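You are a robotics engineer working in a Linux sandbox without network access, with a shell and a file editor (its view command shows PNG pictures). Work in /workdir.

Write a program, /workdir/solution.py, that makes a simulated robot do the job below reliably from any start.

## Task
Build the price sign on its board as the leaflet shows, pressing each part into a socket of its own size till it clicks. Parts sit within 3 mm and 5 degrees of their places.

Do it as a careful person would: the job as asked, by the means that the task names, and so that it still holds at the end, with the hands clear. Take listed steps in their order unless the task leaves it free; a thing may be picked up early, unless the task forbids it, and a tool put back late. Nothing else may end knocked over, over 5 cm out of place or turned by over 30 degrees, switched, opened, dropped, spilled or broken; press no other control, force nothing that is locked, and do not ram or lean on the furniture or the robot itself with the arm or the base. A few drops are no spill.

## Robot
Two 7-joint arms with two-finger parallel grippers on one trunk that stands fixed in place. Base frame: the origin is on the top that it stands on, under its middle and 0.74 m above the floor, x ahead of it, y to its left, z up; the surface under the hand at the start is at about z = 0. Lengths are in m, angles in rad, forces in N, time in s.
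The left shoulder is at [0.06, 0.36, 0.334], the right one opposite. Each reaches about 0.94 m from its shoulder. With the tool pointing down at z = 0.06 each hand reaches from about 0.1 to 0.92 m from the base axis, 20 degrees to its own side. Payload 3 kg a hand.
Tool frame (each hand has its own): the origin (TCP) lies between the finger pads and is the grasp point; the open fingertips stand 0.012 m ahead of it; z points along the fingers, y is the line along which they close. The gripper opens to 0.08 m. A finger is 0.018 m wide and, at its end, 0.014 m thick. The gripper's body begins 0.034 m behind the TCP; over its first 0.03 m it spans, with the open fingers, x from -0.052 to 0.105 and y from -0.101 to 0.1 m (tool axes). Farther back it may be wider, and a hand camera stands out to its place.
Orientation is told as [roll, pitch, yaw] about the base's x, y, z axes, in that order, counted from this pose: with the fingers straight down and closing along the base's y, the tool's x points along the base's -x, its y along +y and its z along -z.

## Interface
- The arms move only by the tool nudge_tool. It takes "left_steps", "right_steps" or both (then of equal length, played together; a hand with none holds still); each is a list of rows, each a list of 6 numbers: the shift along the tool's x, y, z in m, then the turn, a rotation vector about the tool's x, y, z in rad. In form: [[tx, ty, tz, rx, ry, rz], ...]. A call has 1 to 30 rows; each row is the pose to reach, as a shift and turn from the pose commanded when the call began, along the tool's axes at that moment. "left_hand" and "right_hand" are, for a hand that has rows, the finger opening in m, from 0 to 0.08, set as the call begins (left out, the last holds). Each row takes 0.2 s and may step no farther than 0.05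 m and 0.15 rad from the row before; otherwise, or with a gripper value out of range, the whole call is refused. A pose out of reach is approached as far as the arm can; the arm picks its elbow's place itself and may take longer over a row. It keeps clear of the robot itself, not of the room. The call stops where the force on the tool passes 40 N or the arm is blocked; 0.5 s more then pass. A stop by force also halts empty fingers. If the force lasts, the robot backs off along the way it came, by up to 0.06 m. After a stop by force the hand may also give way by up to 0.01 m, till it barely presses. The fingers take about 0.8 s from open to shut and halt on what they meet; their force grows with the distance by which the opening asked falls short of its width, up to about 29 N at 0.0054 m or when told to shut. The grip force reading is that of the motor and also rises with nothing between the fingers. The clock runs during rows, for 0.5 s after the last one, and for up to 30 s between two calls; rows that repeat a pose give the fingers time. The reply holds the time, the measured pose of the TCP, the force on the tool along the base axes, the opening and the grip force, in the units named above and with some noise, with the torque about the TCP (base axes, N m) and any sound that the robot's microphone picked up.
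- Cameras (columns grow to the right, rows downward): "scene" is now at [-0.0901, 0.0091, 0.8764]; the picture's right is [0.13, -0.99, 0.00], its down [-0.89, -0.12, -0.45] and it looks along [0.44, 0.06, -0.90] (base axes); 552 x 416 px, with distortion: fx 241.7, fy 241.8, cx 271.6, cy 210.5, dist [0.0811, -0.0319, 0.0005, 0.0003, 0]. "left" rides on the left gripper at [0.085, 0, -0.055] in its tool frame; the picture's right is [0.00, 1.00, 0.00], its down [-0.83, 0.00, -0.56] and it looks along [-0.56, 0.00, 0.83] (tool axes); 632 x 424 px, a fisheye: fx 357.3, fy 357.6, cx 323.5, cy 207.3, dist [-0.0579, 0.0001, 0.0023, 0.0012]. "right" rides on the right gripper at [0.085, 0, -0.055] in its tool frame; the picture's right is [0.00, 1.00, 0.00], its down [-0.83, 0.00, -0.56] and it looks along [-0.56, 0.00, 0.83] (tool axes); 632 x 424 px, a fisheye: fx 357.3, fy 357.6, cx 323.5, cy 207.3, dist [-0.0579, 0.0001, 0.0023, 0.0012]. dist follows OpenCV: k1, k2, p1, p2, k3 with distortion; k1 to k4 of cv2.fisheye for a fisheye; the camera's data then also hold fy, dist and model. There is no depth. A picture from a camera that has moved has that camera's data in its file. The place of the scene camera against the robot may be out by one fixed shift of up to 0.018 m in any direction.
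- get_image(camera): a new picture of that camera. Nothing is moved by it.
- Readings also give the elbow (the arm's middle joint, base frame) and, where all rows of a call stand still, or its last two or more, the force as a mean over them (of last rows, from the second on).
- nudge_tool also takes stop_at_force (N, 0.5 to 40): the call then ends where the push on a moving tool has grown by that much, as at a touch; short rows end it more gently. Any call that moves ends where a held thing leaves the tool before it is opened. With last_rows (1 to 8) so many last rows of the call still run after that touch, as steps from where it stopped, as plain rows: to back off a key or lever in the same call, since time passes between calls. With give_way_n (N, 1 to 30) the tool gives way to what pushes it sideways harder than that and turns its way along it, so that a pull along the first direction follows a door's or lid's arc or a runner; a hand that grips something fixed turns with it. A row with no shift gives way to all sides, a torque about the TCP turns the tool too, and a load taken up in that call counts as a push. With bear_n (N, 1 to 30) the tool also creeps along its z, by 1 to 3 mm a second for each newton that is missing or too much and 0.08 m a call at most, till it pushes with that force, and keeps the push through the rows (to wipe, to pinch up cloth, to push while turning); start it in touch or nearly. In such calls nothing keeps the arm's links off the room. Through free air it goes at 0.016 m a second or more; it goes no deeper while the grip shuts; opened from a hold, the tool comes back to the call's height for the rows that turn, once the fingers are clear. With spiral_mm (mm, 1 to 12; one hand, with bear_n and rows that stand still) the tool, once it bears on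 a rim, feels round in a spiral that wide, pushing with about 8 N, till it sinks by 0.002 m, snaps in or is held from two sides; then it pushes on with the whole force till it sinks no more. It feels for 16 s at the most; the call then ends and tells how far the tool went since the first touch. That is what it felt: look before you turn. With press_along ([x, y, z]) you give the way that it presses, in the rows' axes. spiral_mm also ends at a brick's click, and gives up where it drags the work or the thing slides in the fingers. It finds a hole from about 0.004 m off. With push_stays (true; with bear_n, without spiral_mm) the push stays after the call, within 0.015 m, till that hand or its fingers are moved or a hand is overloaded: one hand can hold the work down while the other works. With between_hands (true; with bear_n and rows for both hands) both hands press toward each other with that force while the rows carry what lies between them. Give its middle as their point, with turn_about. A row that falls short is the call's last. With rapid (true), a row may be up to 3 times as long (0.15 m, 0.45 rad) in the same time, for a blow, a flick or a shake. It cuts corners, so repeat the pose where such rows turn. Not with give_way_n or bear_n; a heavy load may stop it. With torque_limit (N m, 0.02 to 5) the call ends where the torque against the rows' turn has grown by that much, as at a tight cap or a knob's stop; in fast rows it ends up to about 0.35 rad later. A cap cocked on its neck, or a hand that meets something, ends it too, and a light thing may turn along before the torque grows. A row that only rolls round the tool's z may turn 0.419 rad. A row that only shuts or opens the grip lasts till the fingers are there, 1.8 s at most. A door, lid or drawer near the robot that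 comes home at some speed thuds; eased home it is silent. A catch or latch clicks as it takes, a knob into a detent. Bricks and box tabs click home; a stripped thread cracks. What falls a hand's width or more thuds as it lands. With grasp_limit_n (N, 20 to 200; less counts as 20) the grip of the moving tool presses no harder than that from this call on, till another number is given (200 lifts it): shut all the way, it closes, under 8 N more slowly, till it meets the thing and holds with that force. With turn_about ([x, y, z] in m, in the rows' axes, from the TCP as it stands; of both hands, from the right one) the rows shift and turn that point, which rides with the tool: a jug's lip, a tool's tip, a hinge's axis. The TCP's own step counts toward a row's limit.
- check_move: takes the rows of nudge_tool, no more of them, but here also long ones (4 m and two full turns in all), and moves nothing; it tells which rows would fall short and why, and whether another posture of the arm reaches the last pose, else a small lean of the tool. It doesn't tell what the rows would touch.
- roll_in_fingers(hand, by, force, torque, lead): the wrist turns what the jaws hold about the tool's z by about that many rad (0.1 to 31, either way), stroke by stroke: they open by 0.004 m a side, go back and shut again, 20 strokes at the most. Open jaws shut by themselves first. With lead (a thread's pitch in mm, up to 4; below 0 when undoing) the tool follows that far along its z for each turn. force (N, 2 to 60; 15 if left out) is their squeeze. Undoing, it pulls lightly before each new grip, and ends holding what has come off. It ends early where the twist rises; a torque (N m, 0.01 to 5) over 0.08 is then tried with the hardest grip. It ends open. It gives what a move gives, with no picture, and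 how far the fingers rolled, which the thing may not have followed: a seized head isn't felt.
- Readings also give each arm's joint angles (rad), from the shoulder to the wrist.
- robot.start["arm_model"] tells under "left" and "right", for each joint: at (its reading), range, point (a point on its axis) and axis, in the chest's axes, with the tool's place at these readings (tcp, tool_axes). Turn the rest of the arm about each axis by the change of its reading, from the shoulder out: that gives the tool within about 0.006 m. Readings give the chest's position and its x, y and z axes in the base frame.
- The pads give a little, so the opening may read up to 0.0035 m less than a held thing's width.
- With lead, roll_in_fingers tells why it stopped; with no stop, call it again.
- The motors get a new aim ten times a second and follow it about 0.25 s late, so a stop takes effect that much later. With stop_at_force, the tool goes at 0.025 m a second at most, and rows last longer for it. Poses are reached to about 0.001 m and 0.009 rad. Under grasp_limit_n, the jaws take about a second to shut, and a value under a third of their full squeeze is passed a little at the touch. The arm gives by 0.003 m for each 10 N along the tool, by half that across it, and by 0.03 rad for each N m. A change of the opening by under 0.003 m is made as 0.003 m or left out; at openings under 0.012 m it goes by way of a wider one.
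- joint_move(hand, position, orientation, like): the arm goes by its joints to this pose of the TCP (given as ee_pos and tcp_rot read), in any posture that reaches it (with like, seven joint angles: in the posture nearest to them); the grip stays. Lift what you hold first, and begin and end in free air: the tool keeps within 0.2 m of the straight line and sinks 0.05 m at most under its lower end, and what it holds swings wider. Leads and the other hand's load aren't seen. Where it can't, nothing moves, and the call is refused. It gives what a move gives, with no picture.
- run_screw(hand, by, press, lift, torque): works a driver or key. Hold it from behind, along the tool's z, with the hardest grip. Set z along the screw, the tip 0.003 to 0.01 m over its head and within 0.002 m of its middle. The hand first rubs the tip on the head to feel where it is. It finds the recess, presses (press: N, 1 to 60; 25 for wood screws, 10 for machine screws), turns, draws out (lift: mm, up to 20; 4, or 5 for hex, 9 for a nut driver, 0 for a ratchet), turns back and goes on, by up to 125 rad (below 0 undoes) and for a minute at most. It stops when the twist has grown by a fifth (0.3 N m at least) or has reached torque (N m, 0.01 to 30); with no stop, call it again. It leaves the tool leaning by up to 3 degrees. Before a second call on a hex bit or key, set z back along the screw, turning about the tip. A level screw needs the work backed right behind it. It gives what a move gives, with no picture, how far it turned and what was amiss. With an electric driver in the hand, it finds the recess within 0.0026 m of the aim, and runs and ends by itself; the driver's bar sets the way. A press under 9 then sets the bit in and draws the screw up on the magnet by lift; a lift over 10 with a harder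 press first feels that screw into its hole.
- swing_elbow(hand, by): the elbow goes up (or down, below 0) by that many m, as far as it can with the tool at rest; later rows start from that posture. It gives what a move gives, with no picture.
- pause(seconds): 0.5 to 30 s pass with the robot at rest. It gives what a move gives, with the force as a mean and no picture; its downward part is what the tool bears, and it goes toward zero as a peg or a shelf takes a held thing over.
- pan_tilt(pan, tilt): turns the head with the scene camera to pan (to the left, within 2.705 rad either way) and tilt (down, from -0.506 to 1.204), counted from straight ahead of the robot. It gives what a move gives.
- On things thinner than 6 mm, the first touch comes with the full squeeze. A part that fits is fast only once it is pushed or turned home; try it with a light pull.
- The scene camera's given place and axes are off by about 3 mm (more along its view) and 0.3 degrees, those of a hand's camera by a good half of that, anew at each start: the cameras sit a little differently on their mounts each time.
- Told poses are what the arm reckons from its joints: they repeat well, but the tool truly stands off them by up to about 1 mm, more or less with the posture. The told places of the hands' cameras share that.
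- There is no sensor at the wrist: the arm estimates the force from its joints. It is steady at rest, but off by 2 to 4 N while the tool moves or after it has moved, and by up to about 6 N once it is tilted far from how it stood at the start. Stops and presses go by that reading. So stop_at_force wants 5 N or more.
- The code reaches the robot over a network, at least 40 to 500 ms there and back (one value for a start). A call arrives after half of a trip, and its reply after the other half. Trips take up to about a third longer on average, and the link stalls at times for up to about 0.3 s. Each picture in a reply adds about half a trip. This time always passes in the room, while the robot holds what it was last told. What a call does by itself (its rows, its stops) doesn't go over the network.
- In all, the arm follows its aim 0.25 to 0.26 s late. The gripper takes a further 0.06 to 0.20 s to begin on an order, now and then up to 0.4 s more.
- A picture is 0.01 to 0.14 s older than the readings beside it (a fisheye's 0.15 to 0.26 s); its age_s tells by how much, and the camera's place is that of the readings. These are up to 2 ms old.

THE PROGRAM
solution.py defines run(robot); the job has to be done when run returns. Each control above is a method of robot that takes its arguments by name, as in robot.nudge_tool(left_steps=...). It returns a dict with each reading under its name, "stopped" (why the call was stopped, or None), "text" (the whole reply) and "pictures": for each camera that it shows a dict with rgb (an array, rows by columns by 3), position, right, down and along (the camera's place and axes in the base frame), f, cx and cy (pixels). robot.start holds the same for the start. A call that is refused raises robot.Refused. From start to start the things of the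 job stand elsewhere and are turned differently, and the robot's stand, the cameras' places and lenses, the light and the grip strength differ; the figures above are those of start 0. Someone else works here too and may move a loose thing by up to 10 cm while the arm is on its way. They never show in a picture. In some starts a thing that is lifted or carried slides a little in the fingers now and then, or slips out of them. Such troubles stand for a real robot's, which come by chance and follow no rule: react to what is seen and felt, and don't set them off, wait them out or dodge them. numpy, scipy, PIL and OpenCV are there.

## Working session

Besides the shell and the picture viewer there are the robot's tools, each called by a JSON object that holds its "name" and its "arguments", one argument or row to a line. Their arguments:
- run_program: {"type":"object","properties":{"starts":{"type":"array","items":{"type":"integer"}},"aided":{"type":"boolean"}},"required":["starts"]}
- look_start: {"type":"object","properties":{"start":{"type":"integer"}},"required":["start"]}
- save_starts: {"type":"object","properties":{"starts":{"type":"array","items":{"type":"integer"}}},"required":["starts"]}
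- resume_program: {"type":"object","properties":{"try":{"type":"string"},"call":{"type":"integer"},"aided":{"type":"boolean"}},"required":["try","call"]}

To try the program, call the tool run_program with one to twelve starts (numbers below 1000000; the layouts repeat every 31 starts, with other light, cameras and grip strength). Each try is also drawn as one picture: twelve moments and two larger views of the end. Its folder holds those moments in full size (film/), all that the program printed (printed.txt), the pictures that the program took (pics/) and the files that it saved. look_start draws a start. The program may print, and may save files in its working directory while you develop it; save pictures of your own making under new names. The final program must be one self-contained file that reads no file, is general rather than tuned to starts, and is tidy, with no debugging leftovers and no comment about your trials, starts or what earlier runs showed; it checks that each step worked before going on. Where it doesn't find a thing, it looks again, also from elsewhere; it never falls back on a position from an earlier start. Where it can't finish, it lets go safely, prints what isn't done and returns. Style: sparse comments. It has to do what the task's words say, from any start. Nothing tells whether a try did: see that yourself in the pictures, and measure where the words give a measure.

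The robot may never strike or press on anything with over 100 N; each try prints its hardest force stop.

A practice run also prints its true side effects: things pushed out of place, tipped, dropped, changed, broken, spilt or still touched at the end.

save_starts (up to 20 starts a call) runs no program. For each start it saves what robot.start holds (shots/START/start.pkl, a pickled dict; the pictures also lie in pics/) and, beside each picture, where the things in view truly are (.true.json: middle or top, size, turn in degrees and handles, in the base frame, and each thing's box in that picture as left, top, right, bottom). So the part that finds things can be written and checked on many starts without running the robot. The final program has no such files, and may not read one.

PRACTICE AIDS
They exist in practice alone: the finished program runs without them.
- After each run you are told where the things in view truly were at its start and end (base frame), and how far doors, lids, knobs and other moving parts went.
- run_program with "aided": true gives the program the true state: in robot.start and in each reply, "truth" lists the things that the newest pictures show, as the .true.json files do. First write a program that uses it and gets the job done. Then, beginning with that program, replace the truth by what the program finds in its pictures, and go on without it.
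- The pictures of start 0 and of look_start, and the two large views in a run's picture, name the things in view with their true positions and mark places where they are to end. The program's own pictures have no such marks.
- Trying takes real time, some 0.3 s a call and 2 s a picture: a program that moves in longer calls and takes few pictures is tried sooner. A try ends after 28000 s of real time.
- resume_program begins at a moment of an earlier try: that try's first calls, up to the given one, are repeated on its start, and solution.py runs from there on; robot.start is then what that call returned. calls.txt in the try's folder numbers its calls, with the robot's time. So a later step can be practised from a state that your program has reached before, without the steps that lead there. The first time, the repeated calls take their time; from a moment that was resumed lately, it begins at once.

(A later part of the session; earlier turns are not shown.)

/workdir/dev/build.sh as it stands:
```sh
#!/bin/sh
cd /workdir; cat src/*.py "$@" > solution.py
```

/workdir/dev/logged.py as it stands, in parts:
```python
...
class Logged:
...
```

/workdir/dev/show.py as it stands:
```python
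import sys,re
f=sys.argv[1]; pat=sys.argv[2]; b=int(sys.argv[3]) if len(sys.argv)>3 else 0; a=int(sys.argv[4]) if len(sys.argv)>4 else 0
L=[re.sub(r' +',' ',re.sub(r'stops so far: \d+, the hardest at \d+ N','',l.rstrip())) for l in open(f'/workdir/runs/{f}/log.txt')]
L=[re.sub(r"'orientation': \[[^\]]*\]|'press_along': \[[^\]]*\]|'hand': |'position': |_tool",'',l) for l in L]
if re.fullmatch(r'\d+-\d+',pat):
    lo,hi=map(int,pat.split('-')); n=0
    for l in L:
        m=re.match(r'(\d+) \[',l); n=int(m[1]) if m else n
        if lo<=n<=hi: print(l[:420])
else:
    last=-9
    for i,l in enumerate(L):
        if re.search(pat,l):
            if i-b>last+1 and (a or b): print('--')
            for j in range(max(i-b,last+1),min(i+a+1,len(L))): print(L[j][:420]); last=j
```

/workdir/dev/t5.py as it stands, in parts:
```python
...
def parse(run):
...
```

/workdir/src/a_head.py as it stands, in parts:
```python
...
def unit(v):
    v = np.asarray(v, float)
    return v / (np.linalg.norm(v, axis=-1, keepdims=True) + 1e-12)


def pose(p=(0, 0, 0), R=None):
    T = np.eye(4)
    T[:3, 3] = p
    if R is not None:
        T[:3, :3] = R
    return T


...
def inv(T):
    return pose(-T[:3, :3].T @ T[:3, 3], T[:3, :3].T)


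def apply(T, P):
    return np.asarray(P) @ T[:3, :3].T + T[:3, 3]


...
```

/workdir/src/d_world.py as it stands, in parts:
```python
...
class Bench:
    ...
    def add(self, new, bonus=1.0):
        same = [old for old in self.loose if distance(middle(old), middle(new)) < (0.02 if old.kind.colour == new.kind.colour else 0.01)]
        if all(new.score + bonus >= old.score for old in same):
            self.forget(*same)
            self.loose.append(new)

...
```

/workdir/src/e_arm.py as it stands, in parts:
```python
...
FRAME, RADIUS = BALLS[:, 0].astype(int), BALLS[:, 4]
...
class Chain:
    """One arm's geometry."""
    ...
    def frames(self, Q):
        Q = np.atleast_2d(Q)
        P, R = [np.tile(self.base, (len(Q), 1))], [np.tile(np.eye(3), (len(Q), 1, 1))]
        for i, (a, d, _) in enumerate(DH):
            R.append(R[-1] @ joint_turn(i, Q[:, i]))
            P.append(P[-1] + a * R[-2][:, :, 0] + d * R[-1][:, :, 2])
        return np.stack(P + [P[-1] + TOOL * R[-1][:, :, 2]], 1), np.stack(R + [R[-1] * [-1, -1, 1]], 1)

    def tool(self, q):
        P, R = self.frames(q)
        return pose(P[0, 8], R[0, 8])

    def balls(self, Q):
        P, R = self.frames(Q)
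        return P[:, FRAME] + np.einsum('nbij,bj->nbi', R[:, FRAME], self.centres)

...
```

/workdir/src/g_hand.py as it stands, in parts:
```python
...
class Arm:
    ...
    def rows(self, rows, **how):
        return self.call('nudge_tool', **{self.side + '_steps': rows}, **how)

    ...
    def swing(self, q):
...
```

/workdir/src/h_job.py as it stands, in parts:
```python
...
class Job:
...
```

```bash
cd /workdir && cat > dev/t8.py <<'E'
from t5 import *
ms=[m for run in sys.argv[1:] for m in parse(run) if m['side'] in m['before'] and len(m['before'])==2]
seen=set(); rows=[]
for m in ms:
    key=(tuple(m['goal']),tuple(m['before'][m['side']]))
    if key in seen or not m['load'] or m['side']!='left': continue
    seen.add(key)
    c=Chain(m['side']); a=m['before'][m['side']]; Q=np.linspace(a,m['goal'],40); P,R=c.frames(Q)
    o=Chain('right').tool(m['before']['right'])[:3,3]
    d=(P[2,8]-P[0,8])@R[0,8]; 
    print('REF' if m['refused'] else '   ',m['run'][9:],m['n'][:3],a,m['goal']-a,'p0',P[0,8],'p1',P[-1,8],'dir',unit(d),'o',o)
E
python3 dev/t8.py 017_start4 017_start28 | sed "s/  */ /g" | cut -c1-200 | head -90
```

```text
 4 41 [-0.19 -0.2 0.21 -2.9 -1.2 2.18 1.02] [-1.02 0.37 0.16 0.21 0.98 0.66 -0.07] p0 [0.36 0.25 0.16] p1 [0.35 0.07 0.08] dir [0.38 0.35 0.86] o [ 0.33 -0.78 0.41]
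 4 75 [-1.04 -0.27 0.56 -2.86 -1.42 3.07 0.25] [-0.91 0.41 0.36 0.04 0.94 -0.18 0.76] p0 [0.42 0.22 0.18] p1 [0.28 0.07 0.08] dir [ 0.78 -0.2 0.59] o [ 0.33 -0.78 0.41]
 4 93 [-0.63 0.26 -0.82 -2.74 -2.42 3.43 1.51] [ 0.41 -0.34 0.58 0.04 0.46 -0.07 0.23] p0 [0.14 0.13 0.07] p1 [0.44 0.31 0.18] dir [-0.88 0.46 -0.13] o [ 0.33 -0.78 0.41]
 4 94 [-0.16 -0.07 -0.3 -2.69 -1.99 3.37 1.77] [ 0.35 -0.34 0.63 0.04 0.48 -0.07 0.21] p0 [0.44 0.31 0.18] p1 [0.4 0.68 0.35] dir [-0.37 0.92 -0.15] o [ 0.33 -0.78 0.41]
REF 4 REF [ 0.19 -0.42 0.33 -2.67 -1.44 3.3 1.91] [-0.34 0.63 -0.27 0.13 0.61 -1.44 0.9 ] p0 [0.4 0.68 0.35] p1 [0.36 0.21 0.12] dir [-0.31 -0.85 0.43] o [ 0.33 -0.78 0.41]
REF 4 REF [ 0.19 -0.42 0.33 -2.67 -1.44 3.3 1.91] [ 0.77 0.48 -1.52 -0.14 -0.92 -0.91 1.03] p0 [0.4 0.68 0.35] p1 [0.44 0.2 0.13] dir [ 0. -0.96 0.28] o [ 0.33 -0.78 0.41]
REF 4 REF [ 0.19 -0.42 0.33 -2.67 -1.44 3.3 1.91] [-1.6 0.46 1.01 -0.18 -0.04 -1.22 0.9 ] p0 [0.4 0.68 0.35] p1 [0.36 0.21 0.12] dir [ 0.08 -0.9 0.44] o [ 0.33 -0.78 0.41]
 4 95 [ 0.19 -0.42 0.33 -2.67 -1.44 3.3 1.91] [-0.64 0.42 -0.25 0.27 -0.22 -0.15 0.13] p0 [0.4 0.68 0.35] p1 [0.59 0.25 0.27] dir [-0.5 -0.81 0.29] o [ 0.33 -0.78 0.41]
 4 96 [-0.36 -0.01 -0.02 -2.41 -1.65 3.15 2.02] [-0.74 0.42 -0.16 0.27 -0.23 -0.15 0.15] p0 [0.59 0.25 0.27] p1 [ 0.28 -0.19 0.13] dir [-0.37 -0.87 0.33] o [ 0.33 -0.78 0.41]
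 4 129 [-1.34 0.5 0.7 -2.34 -0.7 2.64 0.27] [ 0.21 0.09 -0.61 0.2 0.41 0.75 -0.16] p0 [0.49 0.09 0.07] p1 [ 0.43 -0.19 0.12] dir [-0.54 -0.84 0.05] o [ 0.33 -0.78 0.41]
 4 160 [ 1.27 0.63 -1.16 -2.6 1.2 2.52 2.49] [ 0.25 0.52 -0.06 -0.14 -0.87 0.29 -0.9 ] p0 [0.46 0.32 0.07] p1 [0.44 0.21 0.13] dir [-0.24 0.96 0.11] o [0.31 0.04 0.08]
 4 203 [ 0.42 0.29 -0.45 -2.27 -0.59 1.86 1.02] [-0.97 -0.21 -0.01 -0.54 0.69 1.02 1.02] p0 [0.47 0.24 0.16] p1 [0.25 0.04 0.09] dir [ 0.01 -0.09 1. ] o [ 0.55 -0.26 0.41]
 4 240 [ 0.39 0.29 -0.43 -2.27 -0.6 1.86 1.03] [-0.84 -0.3 -0.09 -0.68 0.54 1.07 1.2 ] p0 [0.47 0.23 0.16] p1 [0.25 0.1 0.08] dir [ 0.07 -0.13 0.99] o [ 0.55 -0.26 0.41]
 4 277 [-0.14 0.55 -0.79 -2.14 -0.01 2.97 2.38] [-0.13 -0.24 -0.04 -0.45 0.61 -0.26 0.69] p0 [ 0.44 -0.17 0.18] p1 [ 0.21 -0.04 0.08] dir [-0.95 -0.25 0.2 ] o [ 0.44 -0.21 0.13]
 4 298 [-1.66 0.61 0.49 -2.04 -0.49 2.54 1.16] [ 0.57 -0.02 -0.47 -0.08 0. 0.85 -0.86] p0 [ 0.3 -0.18 0.07] p1 [ 0.44 -0.19 0.12] dir [0.12 0.99 0.1 ] o [-0.23 -0.76 0.4 ]
 4 330 [-0.84 1.12 -0.7 -1.21 0.73 2.09 -0.13] [-0.39 -0.27 0.72 0. -0.48 0.62 -0.29] p0 [ 0.27 -0.36 0.07] p1 [ 0.36 -0.45 0.26] dir [-0.85 0.42 -0.32] o [ 0.55 -0.26 0.41]
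 4 331 [-1.22 0.85 0.02 -1.21 0.27 2.71 -0.42] [-0.31 -0.14 0.41 -0.74 -0.1 0.53 -0.18] p0 [ 0.37 -0.45 0.26] p1 [ 0.36 -0.29 0.13] dir [ 0.91 -0.05 0.4 ] o [ 0.55 -0.26 0.41]
 4 373 [-0.91 0.23 -0.01 -2.49 -0.22 3.26 -1.39] [-0.13 -0.01 0.02 -0.09 0.25 -0.46 0.34] p0 [ 0.42 -0.07 0.17] p1 [ 0.29 -0.02 0.08] dir [0.57 0.78 0.25] o [ 0.45 -0.1 0.13]
 4 405 [ 0.21 0.92 -1.08 -2.27 0.09 3.31 -0.51] [-0.45 -0.47 0.39 0.07 0.14 -0.58 -0.48] p0 [ 0.44 -0.15 0.16] p1 [ 0.4 -0.13 0.15] dir [0.73 0.42 0.53] o [ 0.33 -0.78 0.41]
 4 406 [-0.25 0.44 -0.68 -2.21 0.2 2.73 -0.97] [-0.37 -0.12 0.27 -0.24 0.13 0. -0.33] p0 [ 0.39 -0.13 0.14] p1 [ 0.29 -0.06 0.08] dir [0.8 0.37 0.47] o [ 0.33 -0.78 0.41]
 4 441 [ 0.56 0.9 -1.15 -2.48 0.44 3.27 -0.71] [-0.48 -0.5 0.28 0.07 0.04 -0.52 -0.48] p0 [ 0.44 -0.06 0.17] p1 [ 0.39 -0.04 0.12] dir [0.65 0.48 0.59] o [ 0.33 -0.78 0.41]
 4 442 [ 0.05 0.38 -0.85 -2.41 0.45 2.75 -1.17] [-0.39 -0.15 0.15 -0.24 0.04 0.05 -0.33] p0 [ 0.39 -0.04 0.12] p1 [ 0.24 -0.02 0.08] dir [0.96 0.01 0.29] o [ 0.33 -0.78 0.41]
 4 460 [-0.07 0.93 -1.19 -2.36 0.91 2.25 1.75] [ 0.85 0.15 0.07 -0.22 -0.48 1.02 -0.61] p0 [ 0.12 -0.08 0.07] p1 [0.44 0.01 0.13] dir [ 0.83 -0.36 -0.43] o [ 0.33 -0.78 0.41]
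 4 496 [-0.44 0.69 -0.63 -1.96 0.62 2.45 -0.13] [-0.25 -0.25 0.1 -0.15 -0.2 0.04 -0.2 ] p0 [ 0.36 -0.17 0.08] p1 [ 0.26 -0.19 0.13] dir [-0.02 -0.88 -0.48] o [ 0.26 -0.67 0.39]
 4 497 [-0.7 0.44 -0.53 -2.11 0.41 2.49 -0.33] [-0.64 -0.1 0.7 -0.27 -0.54 0.22 -0.72] p0 [ 0.26 -0.19 0.13] p1 [ 0.26 -0.1 0.08] dir [ 0.68 -0.05 0.73] o [ 0.26 -0.67 0.39]
 4 535 [ 0.01 0.11 0.2 -2.49 -0.53 1.76 -1.88] [ 0.12 0.07 -0.57 -0.02 0.55 0.55 0.58] p0 [0.38 0.34 0.16] p1 [0.43 0.26 0.1 ] dir [ 0.17 -0.68 0.71] o [ 0.55 -0.27 0.41]
 4 536 [ 0.12 0.18 -0.37 -2.51 0.02 2.31 -1.3 ] [ 0.13 0.08 -0.58 -0.02 0.56 0.55 0.57] p0 [0.43 0.25 0.1 ] p1 [0.41 0.01 0.14] dir [ 0.65 -0.76 -0.08] o [ 0.55 -0.27 0.41]
 4 537 [ 0.22 0.25 -0.93 -2.53 0.54 2.86 -0.69] [ 0.04 0.17 -0.29 -0.18 0.43 -0.2 0.41] p0 [0.41 0. 0.14] p1 [0.21 0.01 0.08] dir [ 0.82 -0.48 0.32] o [ 0.55 -0.27 0.41]
 4 567 [-0.37 -0.01 0.39 -2.67 -1.23 2.14 1. ] [-1.02 0.34 0. 0.25 0.95 0.58 -0.18] p0 [0.44 0.25 0.16] p1 [ 0.34 -0.04 0.09] dir [ 0.3 -0.03 0.95] o [ 0.55 -0.26 0.41]
 28 28 [ 1.55 0.64 -1.05 -2.45 1.08 2.52 2.49] [ 0.11 0.06 -0.28 -0.03 -0.18 -0.28 -0.06] p0 [0.49 0.52 0.07] p1 [0.47 0.46 0.11] dir [-0.32 0.85 -0.42] o [ 0.19 -0.21 0.33]
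 28 29 [ 1.66 0.68 -1.33 -2.48 0.89 2.26 2.44] [ 0.01 0.46 0.04 -0.05 -0.48 -0.36 -0.46] p0 [0.48 0.46 0.11] p1 [0.37 0.31 0.12] dir [-0.75 0.46 0.48] o [ 0.19 -0.21 0.33]
 28 61 [ 1.79 0.22 -0.89 -2.81 0.73 2.89 2.33] [-0.08 0.34 -0.63 0.08 -0.62 -0.65 -0.1 ] p0 [0.33 0.59 0.07] p1 [0.36 0.3 0.13] dir [-0.55 0.81 0.19] o [ 0.55 -0.26 0.41]
REF 28 REF [ 1.52 -0.45 -1.78 -2.92 -1.31 2.68 2.97] [-1.09 0.98 0.76 0.51 -0.38 0. -0.22] p0 [0.35 0.39 0.07] p1 [0.44 0.01 0.12] dir [-0.52 0.83 -0.21] o [ 0.55 -0.26 0.41]
REF 28 REF [ 1.52 -0.45 -1.78 -2.92 -1.31 2.68 2.97] [-1.06 1.02 0.6 0.43 0.41 0.41 -1.06] p0 [0.35 0.39 0.07] p1 [0.44 0.01 0.13] dir [-0.5 0.84 -0.22] o [ 0.55 -0.26 0.41]
REF 28 REF [ 1.52 -0.45 -1.78 -2.92 -1.31 2.68 2.97] [-1.01 1.08 0.72 0.51 0.61 -0.29 -0.61] p0 [0.35 0.39 0.07] p1 [0.37 0.01 0.13] dir [-0.62 0.77 -0.15] o [ 0.55 -0.26 0.41]
 28 93 [ 1.52 -0.45 -1.78 -2.92 -1.31 2.68 2.97] [-0.41 0.14 -0.17 0.33 -0.51 -0.22 -0.67] p0 [0.35 0.39 0.07] p1 [0.36 0.01 0.13] dir [-0.66 0.75 -0. ] o [ 0.55 -0.26 0.41]
 28 125 [-1.24 0.43 1.1 -2.71 -1.07 2.7 0.2 ] [-0.02 -0.05 -0.9 0.13 0.94 0.92 -0.28] p0 [0.43 0.39 0.07] p1 [ 0.35 -0.1 0.13] dir [ 0.15 -0.99 0.08] o [ 0.47 -0.64 0.41]
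REF 28 REF [ 0.11 0.42 1.02 -2.67 2.15 3.57 0.13] [-0.65 -0.85 0.41 -0.04 -0.75 -0.87 0.86] p0 [0.23 0.58 0.07] p1 [0.38 0.64 0.17] dir [ 0.27 0.91 -0.33] o [ 0.55 -0.26 0.41]
REF 28 REF [ 0.11 0.42 1.02 -2.67 2.15 3.57 0.13] [ 0.28 -0.79 -0.52 0.08 0.05 -0.28 0.19] p0 [0.23 0.58 0.07] p1 [0.41 0.62 0.32] dir [-0.23 0.89 -0.39] o [ 0.55 -0.26 0.41]
REF 28 REF [ 0.11 0.42 1.02 -2.67 2.15 3.57 0.13] [ 0.73 -0.45 -1.41 -0.14 -0.92 -0.13 1.29] p0 [0.23 0.58 0.07] p1 [0.47 0.41 0.18] dir [-0.76 0.64 0.1 ] o [ 0.55 -0.26 0.41]
 28 156 [ 0.11 0.42 1.02 -2.67 2.15 3.57 0.13] [ 0.18 -0.18 -1.13 0.42 -0.05 -0.1 -0.76] p0 [0.23 0.58 0.07] p1 [0.57 0.32 0.19] dir [-0.49 0.87 0.03] o [ 0.55 -0.26 0.41]
 28 157 [ 0.27 0.24 -0.09 -2.26 2.08 3.47 -0.6 ] [ 0.29 0.44 -1.02 -0.13 0.21 -0.64 -1.03] p0 [0.57 0.32 0.19] p1 [0.43 0.01 0.13] dir [-0.47 -0.64 0.6 ] o [ 0.55 -0.26 0.41]
 28 189 [ 1.08 0.23 -0.74 -2.77 -2.5 3.41 -0.25] [ 0.06 0.03 0.03 0.19 0.31 -0.15 0.31] p0 [0.25 0.48 0.07] p1 [0.37 0.56 0.08] dir [ 0.82 -0.58 0.01] o [ 0.55 -0.26 0.41]
REF 28 REF [ 1.13 0.25 -0.71 -2.59 -2.14 3.26 0.01] [-0.6 0.38 -0.49 0.06 1.57 -0.11 1.64] p0 [0.37 0.56 0.08] p1 [0.44 0.01 0.13] dir [0.94 0.22 0.27] o [ 0.55 -0.26 0.41]
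REF 28 REF [ 1.13 0.25 -0.71 -2.59 -2.14 3.26 0.01] [-0.04 -0.46 -0.62 0.08 -0.04 -0.32 0.88] p0 [0.37 0.56 0.08] p1 [0.55 0.3 0.23] dir [ 0.95 -0.19 -0.25] o [ 0.55 -0.26 0.41]
 28 190 [ 1.13 0.25 -0.71 -2.59 -2.14 3.26 0.01] [-0.43 0.13 -0.41 0.14 0.95 -0.58 1.06] p0 [0.37 0.56 0.08] p1 [0.5 0.1 0.16] dir [0.98 0.03 0.18] o [ 0.55 -0.26 0.41]
 28 191 [ 0.69 0.36 -1.1 -2.45 -1.22 2.67 1.09] [ 0.02 0.56 -0.11 0. 0.98 -0.14 0.95] p0 [0.5 0.1 0.16] p1 [0.37 0. 0.13] dir [ 0.61 -0.33 0.72] o [ 0.55 -0.26 0.41]
 28 229 [ 0.9 0.14 0.29 -2.81 -0.46 2.14 -0.07] [-0.35 0.01 -0.42 0.39 -0.21 -0.01 -0.22] p0 [0.18 0.53 0.07] p1 [0.48 0.46 0.15] dir [-0.07 -0.97 -0.25] o [ 0.55 -0.26 0.41]
 28 230 [ 0.5 0.14 -0.08 -2.42 -0.68 2.13 -0.29] [-0.53 0.42 -0.61 0.14 0.48 -0.03 -0.31] p0 [0.48 0.46 0.15] p1 [0.3 0.03 0.07] dir [ 0.52 -0.31 0.8 ] o [ 0.55 -0.26 0.41]
 28 244 [-0.15 0.21 -0.75 -2.78 0.63 2.9 0.05] [ 0.65 0.37 -0.22 0.1 0.24 0.45 0.32] p0 [0.24 0.04 0.07] p1 [0.36 0.01 0.13] dir [-0.58 0.81 0.06] o [ 0.55 -0.26 0.41]
 28 278 [-1. 0.44 0.24 -2.27 -0.23 2.68 -0.56] [-0.38 -0.05 0.11 -0.31 0.22 0.93 0.35] p0 [0.45 0. 0.07] p1 [ 0.35 -0.1 0.13] dir [ 0.27 -0.95 -0.16] o [ 0.47 -0.64 0.41]
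 28 310 [-0.37 0.5 -0.46 -2.22 0.47 2.64 0.47] [ 0.42 -0.04 -0.42 -0.12 0.04 0.13 0.27] p0 [ 0.41 -0.05 0.07] p1 [ 0.39 -0.07 0.13] dir [-0.43 -0.42 -0.8 ] o [ 0.55 -0.46 0.41]
 28 311 [ 0.05 0.46 -0.88 -2.34 0.51 2.78 0.74] [ 0.56 0.27 -0.22 -0.21 -0.11 0.38 0.14] p0 [ 0.39 -0.08 0.13] p1 [0.44 0.01 0.13] dir [0.95 0. 0.32] o [ 0.55 -0.46 0.41]
REF 28 REF [-0.27 0.41 -0.73 -2.5 0.7 2.72 -1.06] [ 0.6 0.12 -0.02 -0.05 0.74 0.71 0.85] p0 [ 0.26 -0.05 0.07] p1 [0.36 0.01 0.13] dir [-0.85 0.52 -0.11] o [ 0.47 -0.64 0.41]
REF 28 REF [-0.27 0.41 -0.73 -2.5 0.7 2.72 -1.06] [ 0.55 0.61 -0.09 0.3 0.59 0.77 1.17] p0 [ 0.26 -0.05 0.07] p1 [ 0.44 -0.09 0.13] dir [-0.96 -0.26 0.1 ] o [ 0.47 -0.64 0.41]
 28 346 [-0.27 0.41 -0.73 -2.5 0.7 2.72 -1.06] [ 0.45 0.2 -0.36 0.05 0.73 -0.1 -0.23] p0 [ 0.26 -0.05 0.07] p1 [ 0.3 -0.06 0.1 ] dir [-0.74 0.5 0.45] o [ 0.47 -0.64 0.41]
 28 347 [ 0.14 0.57 -1.05 -2.45 1.4 2.65 -1.29] [ 0.62 0.31 -0.3 -0.18 0.89 -0.11 -0.27] p0 [ 0.3 -0.06 0.1 ] p1 [0.35 0.01 0.13] dir [0.51 0.84 0.18] o [ 0.47 -0.64 0.41]
REF 28 REF [ 1.04 -0.62 -2.12 -2.45 -1.04 2.53 -0.84] [-0.42 1.37 1.04 -0.08 1.6 0.61 1.59] p0 [ 0.33 -0.01 0.07] p1 [0.44 0.01 0.13] dir [-0.17 -0.46 -0.87] o [ 0.55 -0.27 0.41]
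REF 28 REF [ 1.04 -0.62 -2.12 -2.45 -1.04 2.53 -0.84] [-1.12 1.1 1.27 -0.22 1.33 0.99 1.34] p0 [ 0.33 -0.01 0.07] p1 [ 0.28 -0.09 0.13] dir [-0.01 -0.46 -0.89] o [ 0.55 -0.27 0.41]
 28 380 [ 1.04 -0.62 -2.12 -2.45 -1.04 2.53 -0.84] [-0.23 1.01 0.44 0.1 0.78 0.02 1.12] p0 [ 0.33 -0.01 0.07] p1 [ 0.38 -0.08 0.29] dir [ 0.36 -0.48 -0.8 ] o [ 0.55 -0.27 0.41]
 28 381 [ 0.8 0.4 -1.68 -2.35 -0.23 2.55 0.25] [-0.22 1. 0.44 0.1 0.75 0.01 1.15] p0 [ 0.38 -0.08 0.29] p1 [ 0.37 -0.09 0.12] dir [-0.42 0.75 -0.51] o [ 0.55 -0.27 0.41]
 28 415 [ 0.16 0.22 -0.25 -2.67 0.21 2.88 -0.15] [ 0.24 0.08 -0.49 0.05 0.25 0.04 0.41] p0 [0.47 0.3 0.07] p1 [0.46 0.16 0.09] dir [-0.16 -0.99 0.01] o [ 0.55 -0.26 0.41]
 28 416 [ 0.39 0.3 -0.74 -2.62 0.45 2.92 0.27] [ 0.24 0.48 -0.33 0.11 0.27 0.2 0.35] p0 [0.46 0.15 0.09] p1 [0.44 0.01 0.13] dir [-0.63 -0.67 0.4 ] o [ 0.55 -0.26 0.41]
 28 462 [ 0.95 0.96 -1.24 -2.64 0.53 3.15 -0.58] [ 0.36 -0.74 -0.06 -0.15 0.05 0.22 -0.37] p0 [0.44 0.05 0.16] p1 [0.51 0.26 0.18] dir [-0.53 0.48 -0.7 ] o [ 0.44 -0.01 0.13]
 28 463 [ 1.37 0.24 -1.39 -2.81 0.42 3.36 -0.8 ] [-1.62 -0.26 1.02 -0.16 -0.44 -0.4 0.2 ] p0 [0.51 0.26 0.18] p1 [0.32 0.18 0.08] dir [0.89 0.06 0.45] o [ 0.44 -0.01 0.13]
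REF 28 REF [-0.89 0.38 0.95 -2.65 -0.89 2.74 0.01] [-0.54 -1.69 0.88 0.13 1.45 -0.92 1.84] p0 [0.45 0.45 0.07] p1 [0.36 0.31 0.13] dir [ 0.16 -0.73 -0.66] o [0.29 0.1 0.08]
REF 28 REF [-0.89 0.38 0.95 -2.65 -0.89 2.74 0.01] [-0.17 -1.56 0.97 -0.23 1.44 -0.28 1.64] p0 [0.45 0.45 0.07] p1 [0.36 0.31 0.12] dir [-0.15 -0.2 -0.97] o [0.29 0.1 0.08]
REF 28 REF [-0.89 0.38 0.95 -2.65 -0.89 2.74 0.01] [-0.66 -1.17 0.59 -0.27 -0.03 0.7 1.97] p0 [0.45 0.45 0.07] p1 [0.44 0.31 0.13] dir [-0.06 -0.61 -0.79] o [0.29 0.1 0.08]
REF 28 REF [-0.89 0.38 0.95 -2.65 -0.89 2.74 0.01] [-0.46 -1.82 0.76 -0.27 -0.08 0.86 2.54] p0 [0.45 0.45 0.07] p1 [0.43 0.3 0.12] dir [-0.24 -0.5 -0.83] o [0.29 0.1 0.08]
 28 551 [-0.89 0.38 0.95 -2.65 -0.89 2.74 0.01] [-1.54 0.32 0.35 0.06 -1.45 -0.07 1.71] p0 [0.45 0.45 0.07] p1 [0.35 0.01 0.13] dir [ 0.57 -0.82 -0. ] o [ 0.55 -0.26 0.41]
REF 28 REF [ 0.16 0.3 0.64 -2.72 2.01 3.55 2.71] [ 0.29 0.07 -1.54 0.27 -1.49 -0.39 -1.3 ] p0 [0.32 0.47 0.07] p1 [0.53 0.05 0.18] dir [ 0.88 -0.39 0.26] o [ 0.55 -0.26 0.41]
REF 28 REF [ 0.16 0.3 0.64 -2.72 2.01 3.55 2.71] [-0.82 -0.72 0.61 0.09 -0.8 -0.82 -0.37] p0 [0.32 0.47 0.07] p1 [0.48 0.58 0.23] dir [ 0.17 -0.93 -0.31] o [ 0.55 -0.26 0.41]
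 28 584 [ 0.16 0.3 0.64 -2.72 2.01 3.55 2.71] [-0.38 -0.12 -0.51 0.16 0.34 -0.29 0.32] p0 [0.32 0.47 0.07] p1 [0.42 0.25 0.1 ] dir [0.98 0.08 0.18] o [ 0.55 -0.26 0.41]
 28 585 [-0.23 0.18 0.14 -2.56 2.36 3.25 3.03] [-0.43 -0.12 -0.46 -0.05 0.39 -0.32 0.42] p0 [0.42 0.25 0.1 ] p1 [0.27 0. 0.13] dir [ 0.85 -0.53 -0.03] o [ 0.55 -0.26 0.41]
 28 623 [-0.62 0.32 -0.21 -2.45 0.17 2.75 -0.99] [-0.22 -0.37 0.31 -0.15 -0.37 -0.15 -0.37] p0 [ 0.37 -0. 0.08] p1 [0.39 0.05 0.18] dir [-0.33 0.53 -0.78] o [ 0.55 -0.26 0.41]
 28 624 [-0.73 -0.05 -0.01 -2.6 -0.21 2.6 -1.36] [-0.03 0.11 0.47 -0.24 0.1 0.3 -0.4 ] p0 [0.39 0.05 0.18] p1 [0.41 0.26 0.09] dir [-0.87 0.35 0.34] o [ 0.55 -0.26 0.41]
 28 631 [-0.81 0.08 0.51 -2.85 -0.07 2.95 -1.8 ] [ 1.05 -0.07 -1.63 0.11 0.64 -0.2 1.94] p0 [0.41 0.26 0.08] p1 [0.31 0.05 0.12] dir [ 0.98 0.2 -0.06] o [ 0.55 -0.26 0.41]
 28 632 [ 0.02 0.01 -0.9 -2.74 0.55 2.75 0.15] [ 0.32 0.76 -0.22 0.38 0.56 -0.39 1.38] p0 [0.31 0.05 0.12] p1 [ 0.36 -0.01 0.07] dir [-0.54 -0.27 0.8 ] o [ 0.55 -0.26 0.41]
```

```bash
cd /workdir && cat > dev/t8.py <<'E'
from t5 import *
ms=[m for run in sys.argv[1:] for m in parse(run) if m['side'] in m['before'] and len(m['before'])==2]
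seen=set(); rows=[]
for m in ms:
    key=(tuple(m['goal']),tuple(m['before'][m['side']]))
    if key in seen or not m['load'] or m['side']!='left': continue
    seen.add(key)
    c=Chain('left'); r=Chain('right'); a=m['before']['left']; qr=m['before']['right']; Q=np.linspace(a,m['goal'],60); P,R=c.frames(Q)
    T=np.array([pose(p,x) for p,x in zip(P[:,8],R[:,8])]); Tr=r.tool(qr); B=c.balls(Q); OB=np.c_[r.balls(qr)[0],RADIUS]; p=T[0,:3,3]
    f={}
    H={'wronghand':np.array([apply(t@inv(Tr),p) for t in T]),'mirror':np.array([apply(t@inv(T[0]),p*[1,-1,1]) for t in T]),'rtcp':np.array([apply(t@inv(T[0]),Tr[:3,3]) for t in T]),'origin':np.array([apply(t@inv(T[0]),np.zeros(3)) for t in T]),'static':np.tile(p,(60,1))}
    for k,X in H.items():
        f[k+'_own']=(np.linalg.norm(B-X[:,None],axis=2)-RADIUS)[10:].min(); f[k+'_oth']=(cdist(X,OB[:,:3])-OB[:,3])[10:].min(); f[k+'_z']=X[:,2].min(); f[k+'_sink']=X[:,2].min()-min(X[0,2],X[-1,2])
    d=m['goal']-a
    for i in range(7): f[f'dq{i+1}']=d[i]; f[f'adq{i+1}']=abs(d[i]); f[f'g{i+1}']=m['goal'][i]; f[f'a{i+1}']=a[i]
    f['maxdq']=abs(d).max(); f['norm']=np.linalg.norm(d); f['y0']=p[1]
    for i in range(3):
        for j in range(3): f[f'R{i}{j}min']=R[:,8,i,j].min(); f[f'R{i}{j}max']=R[:,8,i,j].max(); f[f'R{i}{j}end']=R[-1,8,i,j]
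    for i in range(3): f[f'p{i}min']=P[:,8,i].min(); f[f'p{i}max']=P[:,8,i].max();f[f'p{i}end']=P[-1,8,i]
    rows.append((m['refused'],f))
y=np.array([r for r,f in rows]); out=[]
for k in rows[0][1]:
    v=np.array([f[k] for r,f in rows]); auc=(v[y][:,None]>v[~y][None]).mean(); out.append((abs(auc-0.5),k,auc,np.percentile(v[y],[0,50,100]),np.percentile(v[~y],[0,50,100])))
for o in sorted(out,key=lambda o:-o[0])[:14]: print(*o[1:])
E
python3 dev/t8.py 017_start4 017_start28 017_start6
```

```text
static_sink 0.0 [0. 0. 0.] [0. 0. 0.]
norm 0.9031548055759354 [1.05 2.43 4.89] [0.22 1.12 3.64]
maxdq 0.876375641966251 [0.79 1.52 3.04] [0.15 0.69 2.46]
origin_sink 0.14636830520909758 [-0.33  0.    0.  ] [-0.08  0.    0.  ]
rtcp_sink 0.14893617021276595 [-0.55  0.    0.  ] [-0.05  0.    0.  ]
adq2 0.8481291269258987 [0.07 0.73 1.82] [0.01 0.26 1.11]
mirror_sink 0.15407190022010273 [-0.33  0.    0.  ] [-0.04  0.    0.  ]
adq7 0.8363903154805576 [0.19 1.24 3.04] [0.03 0.4  2.15]
static_own 0.7831988261188555 [-0.03  0.02  0.07] [-0.03 -0.    0.04]
wronghand_sink 0.22046955245781363 [-0.43  0.    0.  ] [-0.15  0.    0.  ]
R22end 0.7787967718268526 [-1.   -0.71 -0.52] [-1.   -0.89 -0.52]
adq3 0.776595744680851 [0.02 0.76 2.27] [0.   0.36 2.19]
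p2max 0.772560528246515 [0.13 0.2  0.35] [0.08 0.15 0.35]
y0 0.7549523110785032 [-0.09  0.39  0.68] [-0.45  0.2   0.68]
```

```bash
cd /workdir && cat > dev/t8.py <<'E'
from t5 import *
ms=[m for run in sys.argv[1:] for m in parse(run) if m['side'] in m['before'] and len(m['before'])==2]
for side in ('left','right'):
  for load in (0,1):
    S=[m for m in ms if m['side']==side and m['load']==load and not m['refused']]
    print(side,load,np.sort([np.linalg.norm(m['goal']-m['before'][side]) for m in S])[-25:])
E
python3 dev/t8.py 017_start4 017_start28 017_start6; python3 dev/show.py 017_start28 91-93 | cut -c1-200
cat > dev/probe7.py <<'E'


def run(robot):
    global ROBOT
    ROBOT = robot = Logged(robot)
    job = Job(robot); L, R = job.arms
    q0 = L.q.copy()
    for goal in ([0.43, 0.53, -1.02, -2.41, -1.69, 2.68, 2.75], [0.46, 0.57, -1.18, -2.49, -0.9, 3.09, 1.91], [0.51, 0.63, -1.06, -2.41, -0.7, 2.39, 2.36]):
        goal = np.array(goal)
        for n in (1, 2, 4):
            done = []
            for i in range(1, n + 1):
                if not L.swing(q0 + (goal - q0) * i / n): break
                done.append(i)
            print(goal, n, done, L.q)
            for i in done[-2::-1] + [0] * bool(done):
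                print('back', i, L.swing(q0 + (goal - q0) * i / n))
            if len(done) == n: break
E
dev/build.sh dev/logged.py dev/probe7.py
```

```text
left 0 [1.91 1.91 1.92 1.92 1.93 1.94 1.98 2.02 2.03 2.06 2.08 2.08 2.09 2.16 2.18 2.21 2.25 2.29 2.33 2.46 2.6  2.63 2.66 3.47 3.91]
left 1 [1.58 1.59 1.59 1.62 1.62 1.63 1.65 1.66 1.66 1.67 1.69 1.71 1.77 1.77 1.8  1.96 2.04 2.04 2.05 2.07 2.28 2.76 2.83 3.06 3.64]
right 0 [1.71 1.72 1.77 1.77 1.79 1.8  1.81 1.87 1.89 1.89 1.91 2.   2.02 2.07 2.07 2.15 2.15 2.16 2.16 2.18 2.19 2.28 2.32 2.72 2.87]
right 1 [1.61 1.65 1.66 1.66 1.69 1.73 1.77 1.78 1.8  1.83 1.84 1.89 1.9  1.9  1.94 1.96 2.05 2.17 2.19 2.28 2.38 2.38 2.46 2.77 2.95]
91 [281] nudge {'left_steps': '5 rows to [0. 0. 0. 0. 0. 0.]', 'left_hand': 0.0} -> t=181.9 p=[347.8 393.9 13. ] q=[ 1.83 -0.66 -2.16 -2.8 -1.69 2.6 3.24] F=[0.1, 1.1, -0.3] w=0.0331 g=42.1
92 [283] nudge {'left_steps': '3 rows to [ -0.29 0.36 -54.84 3. 5. 0.98]'} -> t=183.4 p=[348.2 394.6 68.4] q=[ 1.52 -0.45 -1.78 -2.92 -1.31 2.68 2.97] F=[0.7, 0.7, -1.2] w=0.0331 g=41.7
 # meetings (0.3s) 5.057701710411447
REFUSED joint_move {'left', [0.44, 0.0083, 0.1248], 'like': [0.43, 0.53, -1.02, -2.41, -1.69, 2.68, 2.75], } it found no way there; nothing moved
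REFUSED joint_move {'left', [0.44, 0.0079, 0.1277], 'like': [0.46, 0.57, -1.18, -2.49, -0.9, 3.09, 1.91], } it found no way there; nothing moved
REFUSED joint_move {'left', [0.3654, 0.0064, 0.1248], 'like': [0.51, 0.63, -1.06, -2.41, -0.7, 2.39, 2.36], } it found no way there; nothing moved
93 [291] joint_move {'left', [0.36, 0.0079, 0.1277], 'like': [1.11, -0.31, -1.95, -2.59, -1.82, 2.46, 2.3], } -> t=187.2 p=[359.2 7.4 128.3] q=[ 1.06 -0.34 -1.9 -2.59 -1.84 2.43 2.29] F=[-0.7, 0.9, -1
```

{"name": "resume_program", "arguments": {
  "try": "017_start28",
  "call": 92,
  "aided": true
}}

```text
start 28: the program ran to its end; ended at 212 s after 15 calls; force stops 0; side effects: ps red1 is still touched; picture: runs/018_start28/film.png
truly, at the start (base frame, m): sign board middle [0.325, 0.2, 0.012], turned -90.0 degrees; short red bar middle [0.314, 0.583, 0.007], turned -31.0 degrees; short red bar middle [0.343, 0.382, 0.007], turned -23.0 degrees; short red bar middle [0.472, 0.518, 0.007], turned -75.0 degrees; long red bar middle [0.441, 0.401, 0.007], turned -143.0 degrees; long red bar middle [0.241, 0.477, 0.007], turned -1.0 degrees; long red bar middle [0.235, 0.569, 0.007], turned 109.0 degrees; short green bar middle [0.41, -0.067, 0.006], turned -5.0 degrees; short green bar middle [0.274, -0.054, 0.006], turned 58.0 degrees; short green bar middle [0.468, 0.002, 0.006], turned 89.0 degrees; long green bar middle [0.48, 0.302, 0.006], turned 172.0 degrees; long green bar middle [0.416, -0.173, 0.006], turned -106.0 degrees; long green bar middle [0.337, 0.0, 0.006], turned -144.0 degrees; long green bar middle [0.193, 0.214, 0.006], turned -162.0 degrees; yellow dot middle [0.457, 0.465, 0.007], turned -131.0 degrees; blue driver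 middle [0.178, -0.043, 0.01], turned -171.0 degrees
truly, at the end (base frame, m): sign board middle [0.325, 0.2, 0.012], turned -90.0 degrees; short red bar middle [0.379, 0.266, 0.027], turned -90.0 degrees; short red bar middle [0.344, 0.382, 0.063], turned -23.0 degrees; short red bar middle [0.311, 0.266, 0.027], turned -90.0 degrees; long red bar middle [0.441, 0.401, 0.007], turned -143.0 degrees; long red bar middle [0.121, 0.503, 0.007], turned -176.0 degrees; long red bar middle [0.241, 0.477, 0.007], turned -1.0 degrees; long red bar middle [0.235, 0.569, 0.007], turned 109.0 degrees; short green bar middle [0.41, -0.067, 0.006], turned -5.0 degrees; short green bar middle [0.274, -0.054, 0.006], turned 58.0 degrees; short green bar middle [0.468, 0.002, 0.006], turned 89.0 degrees; long green bar middle [0.48, 0.302, 0.006], turned 172.0 degrees; long green bar middle [0.416, -0.173, 0.006], turned -106.0 degrees; long green bar middle [0.337, 0.0, 0.006], turned -144.0 degrees; long green bar middle [0.193, 0.214, 0.006], turned -162.0 degrees; yellow dot middle [0.457, 0.465, 0.007], turned -131.0 degrees
[ 0.43  0.53 -1.02 -2.41 -1.69  2.68  2.75] 1 [] [ 1.52 -0.45 -1.78 -2.92 -1.31  2.68  2.97]
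[ 0.43  0.53 -1.02 -2.41 -1.69  2.68  2.75] 2 [1, 2] [ 0.4   0.5  -0.99 -2.41 -1.7   2.65  2.75]
back 1 True
back 0 True
[ 0.46  0.57 -1.18 -2.49 -0.9   3.09  1.91] 1 [] [ 1.53 -0.42 -1.78 -2.92 -1.27  2.71  2.96]
[ 0.46  0.57 -1.18 -2.49 -0.9   3.09  1.91] 2 [1, 2] [ 0.47  0.58 -1.19 -2.5  -0.85  3.1   1.87]
back 1 True
back 0 True
[ 0.51  0.63 -1.06 -2.41 -0.7   2.39  2.36] 1 [] [ 1.55 -0.42 -1.8  -2.92 -1.28  2.72  2.96]
[ 0.51  0.63 -1.06 -2.41 -0.7   2.39  2.36] 2 [1, 2] [ 0.52  0.64 -1.07 -2.41 -0.68  2.4   2.35]
back 1 True
back 0 True
```

```bash
cd /workdir && python3 dev/show.py 017_start4 250-258 | cut -c1-330; echo; python3 dev/show.py 017_start6 395-401 | cut -c1-330; echo; for r in 4 28 6; do python3 dev/show.py 017_start$r 'pick TROUBLE|mount TROUBLE.*(lies|not where)' 3 0 | cut -c1-400; done
```

```text
250 [665] joint_move {'right', [0.45, -0.3998, 0.069], 'like': [-0.12, 0.17, 0.01, -2.74, -0.01, 2.91, -0.24], } -> t=397.3 p=[ 449.4 -400.3 69.1] q=[-0.11 0.17 0.01 -2.74 -0.01 2.91 -0.24] F=[0.5, 0.7, 2.5] w=0.0605 g=0.0 
251 [666] nudge {'right_steps': '3 rows to [0. 0. 0. 0. 0. 0.]', 'right_hand': 0.048} -> t=398.7 p=[ 449.6 -399.8 69.1] q=[-0.11 0.17 0.01 -2.74 -0.01 2.91 -0.24] F=[0.7, 0.1, 1.4] w=0.0482 g=0.0 
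252 [667] get_image {'camera': 'right'} ->
 # note (0.4s) long green bar/0 [ 439.15 -305.27 5.77] -107 s=0.68; short green bar/0 [ 465.62 -398.26 5.19] 99 s=0.82 | loose 11 strays 4
253 [669] nudge {'right_steps': '2 rows to [-2.57 -0.81 25.91 -2. -0. -3.02]'} -> t=400.3 p=[ 452.4 -399.8 43.6] q=[-0.11 0.27 0. -2.71 -0.01 2.98 -0.24] F=[0.6, -0.5, 1.4] w=0.0482 g=0.0 
254 [671] nudge {'right_steps': '2 rows to [ 0.2 -0.39 30.41 -2. -0. -3.02]', 'stop_at_force': 12} -> t=402.4 p=[ 452.2 -400.6 13. ] q=[-0.11 0.38 0. -2.68 -0.01 3.06 -0.24] F=[-1.2, 0.1, 1.3] w=0.0482 g=0.0 stopped in row 2 (right hand): the force on the tool passed its limit at 40 N (the readings are from after the stop); the 
255 [673] nudge {'right_steps': '3 rows to [ 0. 0. -55. 0. 0. 0.]'} -> t=403.6 p=[ 452. -400.8 68.3] q=[-0.11 0.18 0.01 -2.73 -0.01 2.91 -0.24] F=[-0.4, -0.9, -1.0] w=0.0482 g=0.1 
 # mount TROUBLE ('the fingers missed the short green bar', array([ 0.46, -0.4 , 0.01]))
256 [676] joint_move {'right', [0.5027, -0.3979, 0.1867], 'like': [-0.09, 0.25, 0.02, -2.11, -0.04, 1.76, -0.05], } -> t=406.7 p=[ 502.6 -398. 187.3] q=[-0.06 0.25 -0.01 -2.11 -0.04 1.76 -0.05] F=[-1.7, -1.8, -2.2] w=0.0482 g=0.1 
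257 [678] nudge {'right_steps': '3 rows to [0. 0. 0. 0. 0. 0.]', 'right_hand': 0.08} -> t=408.3 p=[ 502.5 -398. 187.1] q=[-0.06 0.25 -0.01 -2.11 -0.04 1.76 -0.05] F=[-1.7, -1.8, -2.3] w=0.0799 g=0.1 
258 [680] get_image {'camera': 'right'} ->
 # note (0.7s) long green bar/0 [ 436.74 -213.69 5.86] 147 s=0.89; long green bar/0 [ 438.24 -305.42 6. ] -108 s=0.84; short green bar/0 [ 463.86 -398.28 5.99] 98 s=0.85 | loose 11 strays 5
 # seating_grips (0.0s) left [0.28]
 # seating_grips (0.0s) right [0.28]
 # choose (0.1s) ==== right cost 0.61 short green bar/0 [ 463.86 -398.28 5.99] 98 s=0.85 spot None

395 [1086] nudge {'right_steps': '3 rows to [0. 0. 0. 0. 0. 0.]', 'right_hand': 0.058} -> t=700.3 p=[ 428.4 -400.6 67.7] q=[-0.45 0.15 0.28 -2.8 -0.22 2.94 -1.32] F=[0.7, 2.0, 1.3] w=0.0581 g=0.0
396 [1087] get_image {'camera': 'right'} ->
 # note (0.4s) long green bar/0 [ 431.58 -387.25 4.73] 169 s=0.81 | loose 7 strays 3
397 [1089] nudge {'right_steps': '2 rows to [-0.29 -0.52 24.97 2.01 -3. -3.37]'} -> t=702.7 p=[ 428.5 -400.7 43.3] q=[-0.38 0.25 0.19 -2.77 -0.34 3.01 -1.24] F=[-1.4, 1.7, 2.6] w=0.0581 g=0.0
398 [1091] nudge {'right_steps': '2 rows to [-0.2 -0.36 30.57 -0. 3. -1.37]', 'stop_at_force': 12} -> t=704.8 p=[ 429.3 -400.9 12.4] q=[-0.27 0.37 0.06 -2.73 -0.41 3.1 -1.17] F=[-0.8, 0.3, 1.6] w=0.0581 g=0.9
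399 [1092] nudge {'right_steps': '5 rows to [0. 0. 0. 0. 0. 0.]', 'right_hand': 0.0} -> t=705.9 p=[ 429.1 -400.6 12.4] q=[-0.27 0.37 0.06 -2.73 -0.41 3.1 -1.17] F=[-1.6, -0.7, 2.2] w=0.0503 g=0.3 stopped in row 1 (right hand): the force on the tool passed its limit at 40 N (the readings are from after the stop); the commanded po
400 [1093] nudge {'right_steps': '3 rows to [0. 0. 0. 0. 0. 0.]'} -> t=707.4 p=[ 429.4 -400.7 12.4] q=[-0.27 0.37 0.06 -2.73 -0.41 3.1 -1.17] F=[-0.4, -0.6, 0.6] w=0.0503 g=0.2 
401 [1094] nudge {'right_steps': '3 rows to [0. 0. 0. 0. 0. 0.]'} -> t=708.9 p=[ 429.4 -400.7 12.4] q=[-0.27 0.37 0.06 -2.73 -0.41 3.1 -1.17] F=[-0.4, -0.7, 0.5] w=0.0503 g=0.0 

--
217 [674] nudge {'left_steps': '3 rows to [0. 0. 0. 0. 0. 0.]', 'left_hand': 0.032} -> t=429.8 p=[115.8 561.6 70.8] q=[ 0.76 0.18 0.61 -2.77 -0.31 2.1 0.05] F=[1.3, 2.5, -0.5] w=0.0319 g=0.0
218 [675] get_image {'camera': 'left'} ->
 # note (0.3s) long red bar/0 [188.96 473.78 6.6 ] 97 s=0.87 | loose 13 strays 4
 # mount TROUBLE ('the long red bar is not where it was', array([0.12, 0.5 , 0.01]))
--
493 [1390] get_image {'camera': 'right'} ->
 # fit_board (0.3s) 0.87 n=532 [-0.52 0.15 -0.02 3.02 2.77 -1.3 ]
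 # note (0.3s) long green bar/0 [193.16 213.89 5.87] 108 s=0.75 | loose 6 strays 4
 # mount TROUBLE ('the long green bar lies otherwise than it seemed',)
--
500 [1402] nudge {'left_steps': '3 rows to [0. 0. 0. 0. 0. 0.]', 'left_hand': 0.052} -> t=979.4 p=[163.8 -44.8 68.9] q=[-1.04 0.23 -0.24 -2.65 0.21 2.87 -1.64] F=[-0.4, -0.1, 0.0] w=0.0519 g=0.0 
501 [1403] get_image {'camera': 'left'} ->
 # note (0.2s) blue driver/1 [177.91 -42.5 9.33] 99 s=0.63 | loose 6 strays 4
 # mount TROUBLE ('the blue driver lies otherwise than it seemed',)
--
503 [1405] nudge {'left_steps': '3 rows to [0. 0. 0. 0. 0. 0.]', 'left_hand': 0.054} -> t=983.0 p=[177.9 -43. 75. ] q=[-1. 0.21 -0.25 -2.65 0.19 2.85 -1.58] F=[-1.4, -0.7, -1.3] w=0.0551 g=0.0 
504 [1407] get_image {'camera': 'left'} ->
 # note (0.2s) blue driver/0 [177.94 -42.66 8.04] -81 s=0.49 | loose 6 strays 4
 # mount TROUBLE ('the blue driver lies otherwise than it seemed',)
--
507 [1411] nudge {'left_steps': '3 rows to [0. 0. 0. 0. 0. 0.]', 'left_hand': 0.052} -> t=991.0 p=[192.4 -40. 67.8] q=[ 0.13 0.76 -1.19 -2.53 1.25 2.41 0.9 ] F=[0.6, -0.3, 1.3] w=0.0519 g=0.0 
508 [1413] get_image {'camera': 'left'} ->
 # note (0.2s) | loose 5 strays 4
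 # mount TROUBLE ('the blue driver is not where it was', array([ 0.18, -0.04, 0.01]))
--
518 [1428] nudge {'left_steps': '3 rows to [0. 0. 0. 0. 0. 0.]', 'left_hand': 0.054} -> t=1012.9 p=[177.3 -42.4 76.4] q=[-0.36 0.31 -0.8 -2.62 0.65 2.77 1.21] F=[0.2, -0.9, -0.4] w=0.0551 g=0.1 
519 [1429] get_image {'camera': 'left'} ->
 # note (0.3s) | loose 5 strays 4
 # mount TROUBLE ('the blue driver is not where it was', array([ 0.18, -0.04, 0.01]))
--
639 [1730] joint_move {'left', [0.3596, -0.0031, 0.0772], 'like': [-1.63, 0.38, 0.67, -2.46, -0.58, 2.7, -0.47], } -> t=1265.5 p=[359.7 -3.5 76.5] q=[-1.58 0.37 0.62 -2.46 -0.54 2.71 -0.49] F=[-0.3, 0.7, 0.5] w=0.0165 g=0.1 
640 [1731] get_image {'camera': 'left'} ->
 # note (0.2s) visor/1 [344.6 -3.18 20.23] -180 s=0.52 | loose 4 strays 4
 # mount TROUBLE ('the visor is not where it was', array([ 0.36, -0. , 0.02]))
--
503 [1350] get_image {'camera': 'left'} ->
 # fit_board (0.3s) 0.89 n=264 [ 0.59 0.18 -0.04 -1.47 4.3 0.04]
 # note (0.4s) long green bar/0 [389.79 220.31 5.52] 0 s=0.64; visor/1 [308.54 252.25 20.98] 168 s=0.37 | loose 6 strays 4
 # mount TROUBLE ('the long green bar lies otherwise than it seemed',)
```

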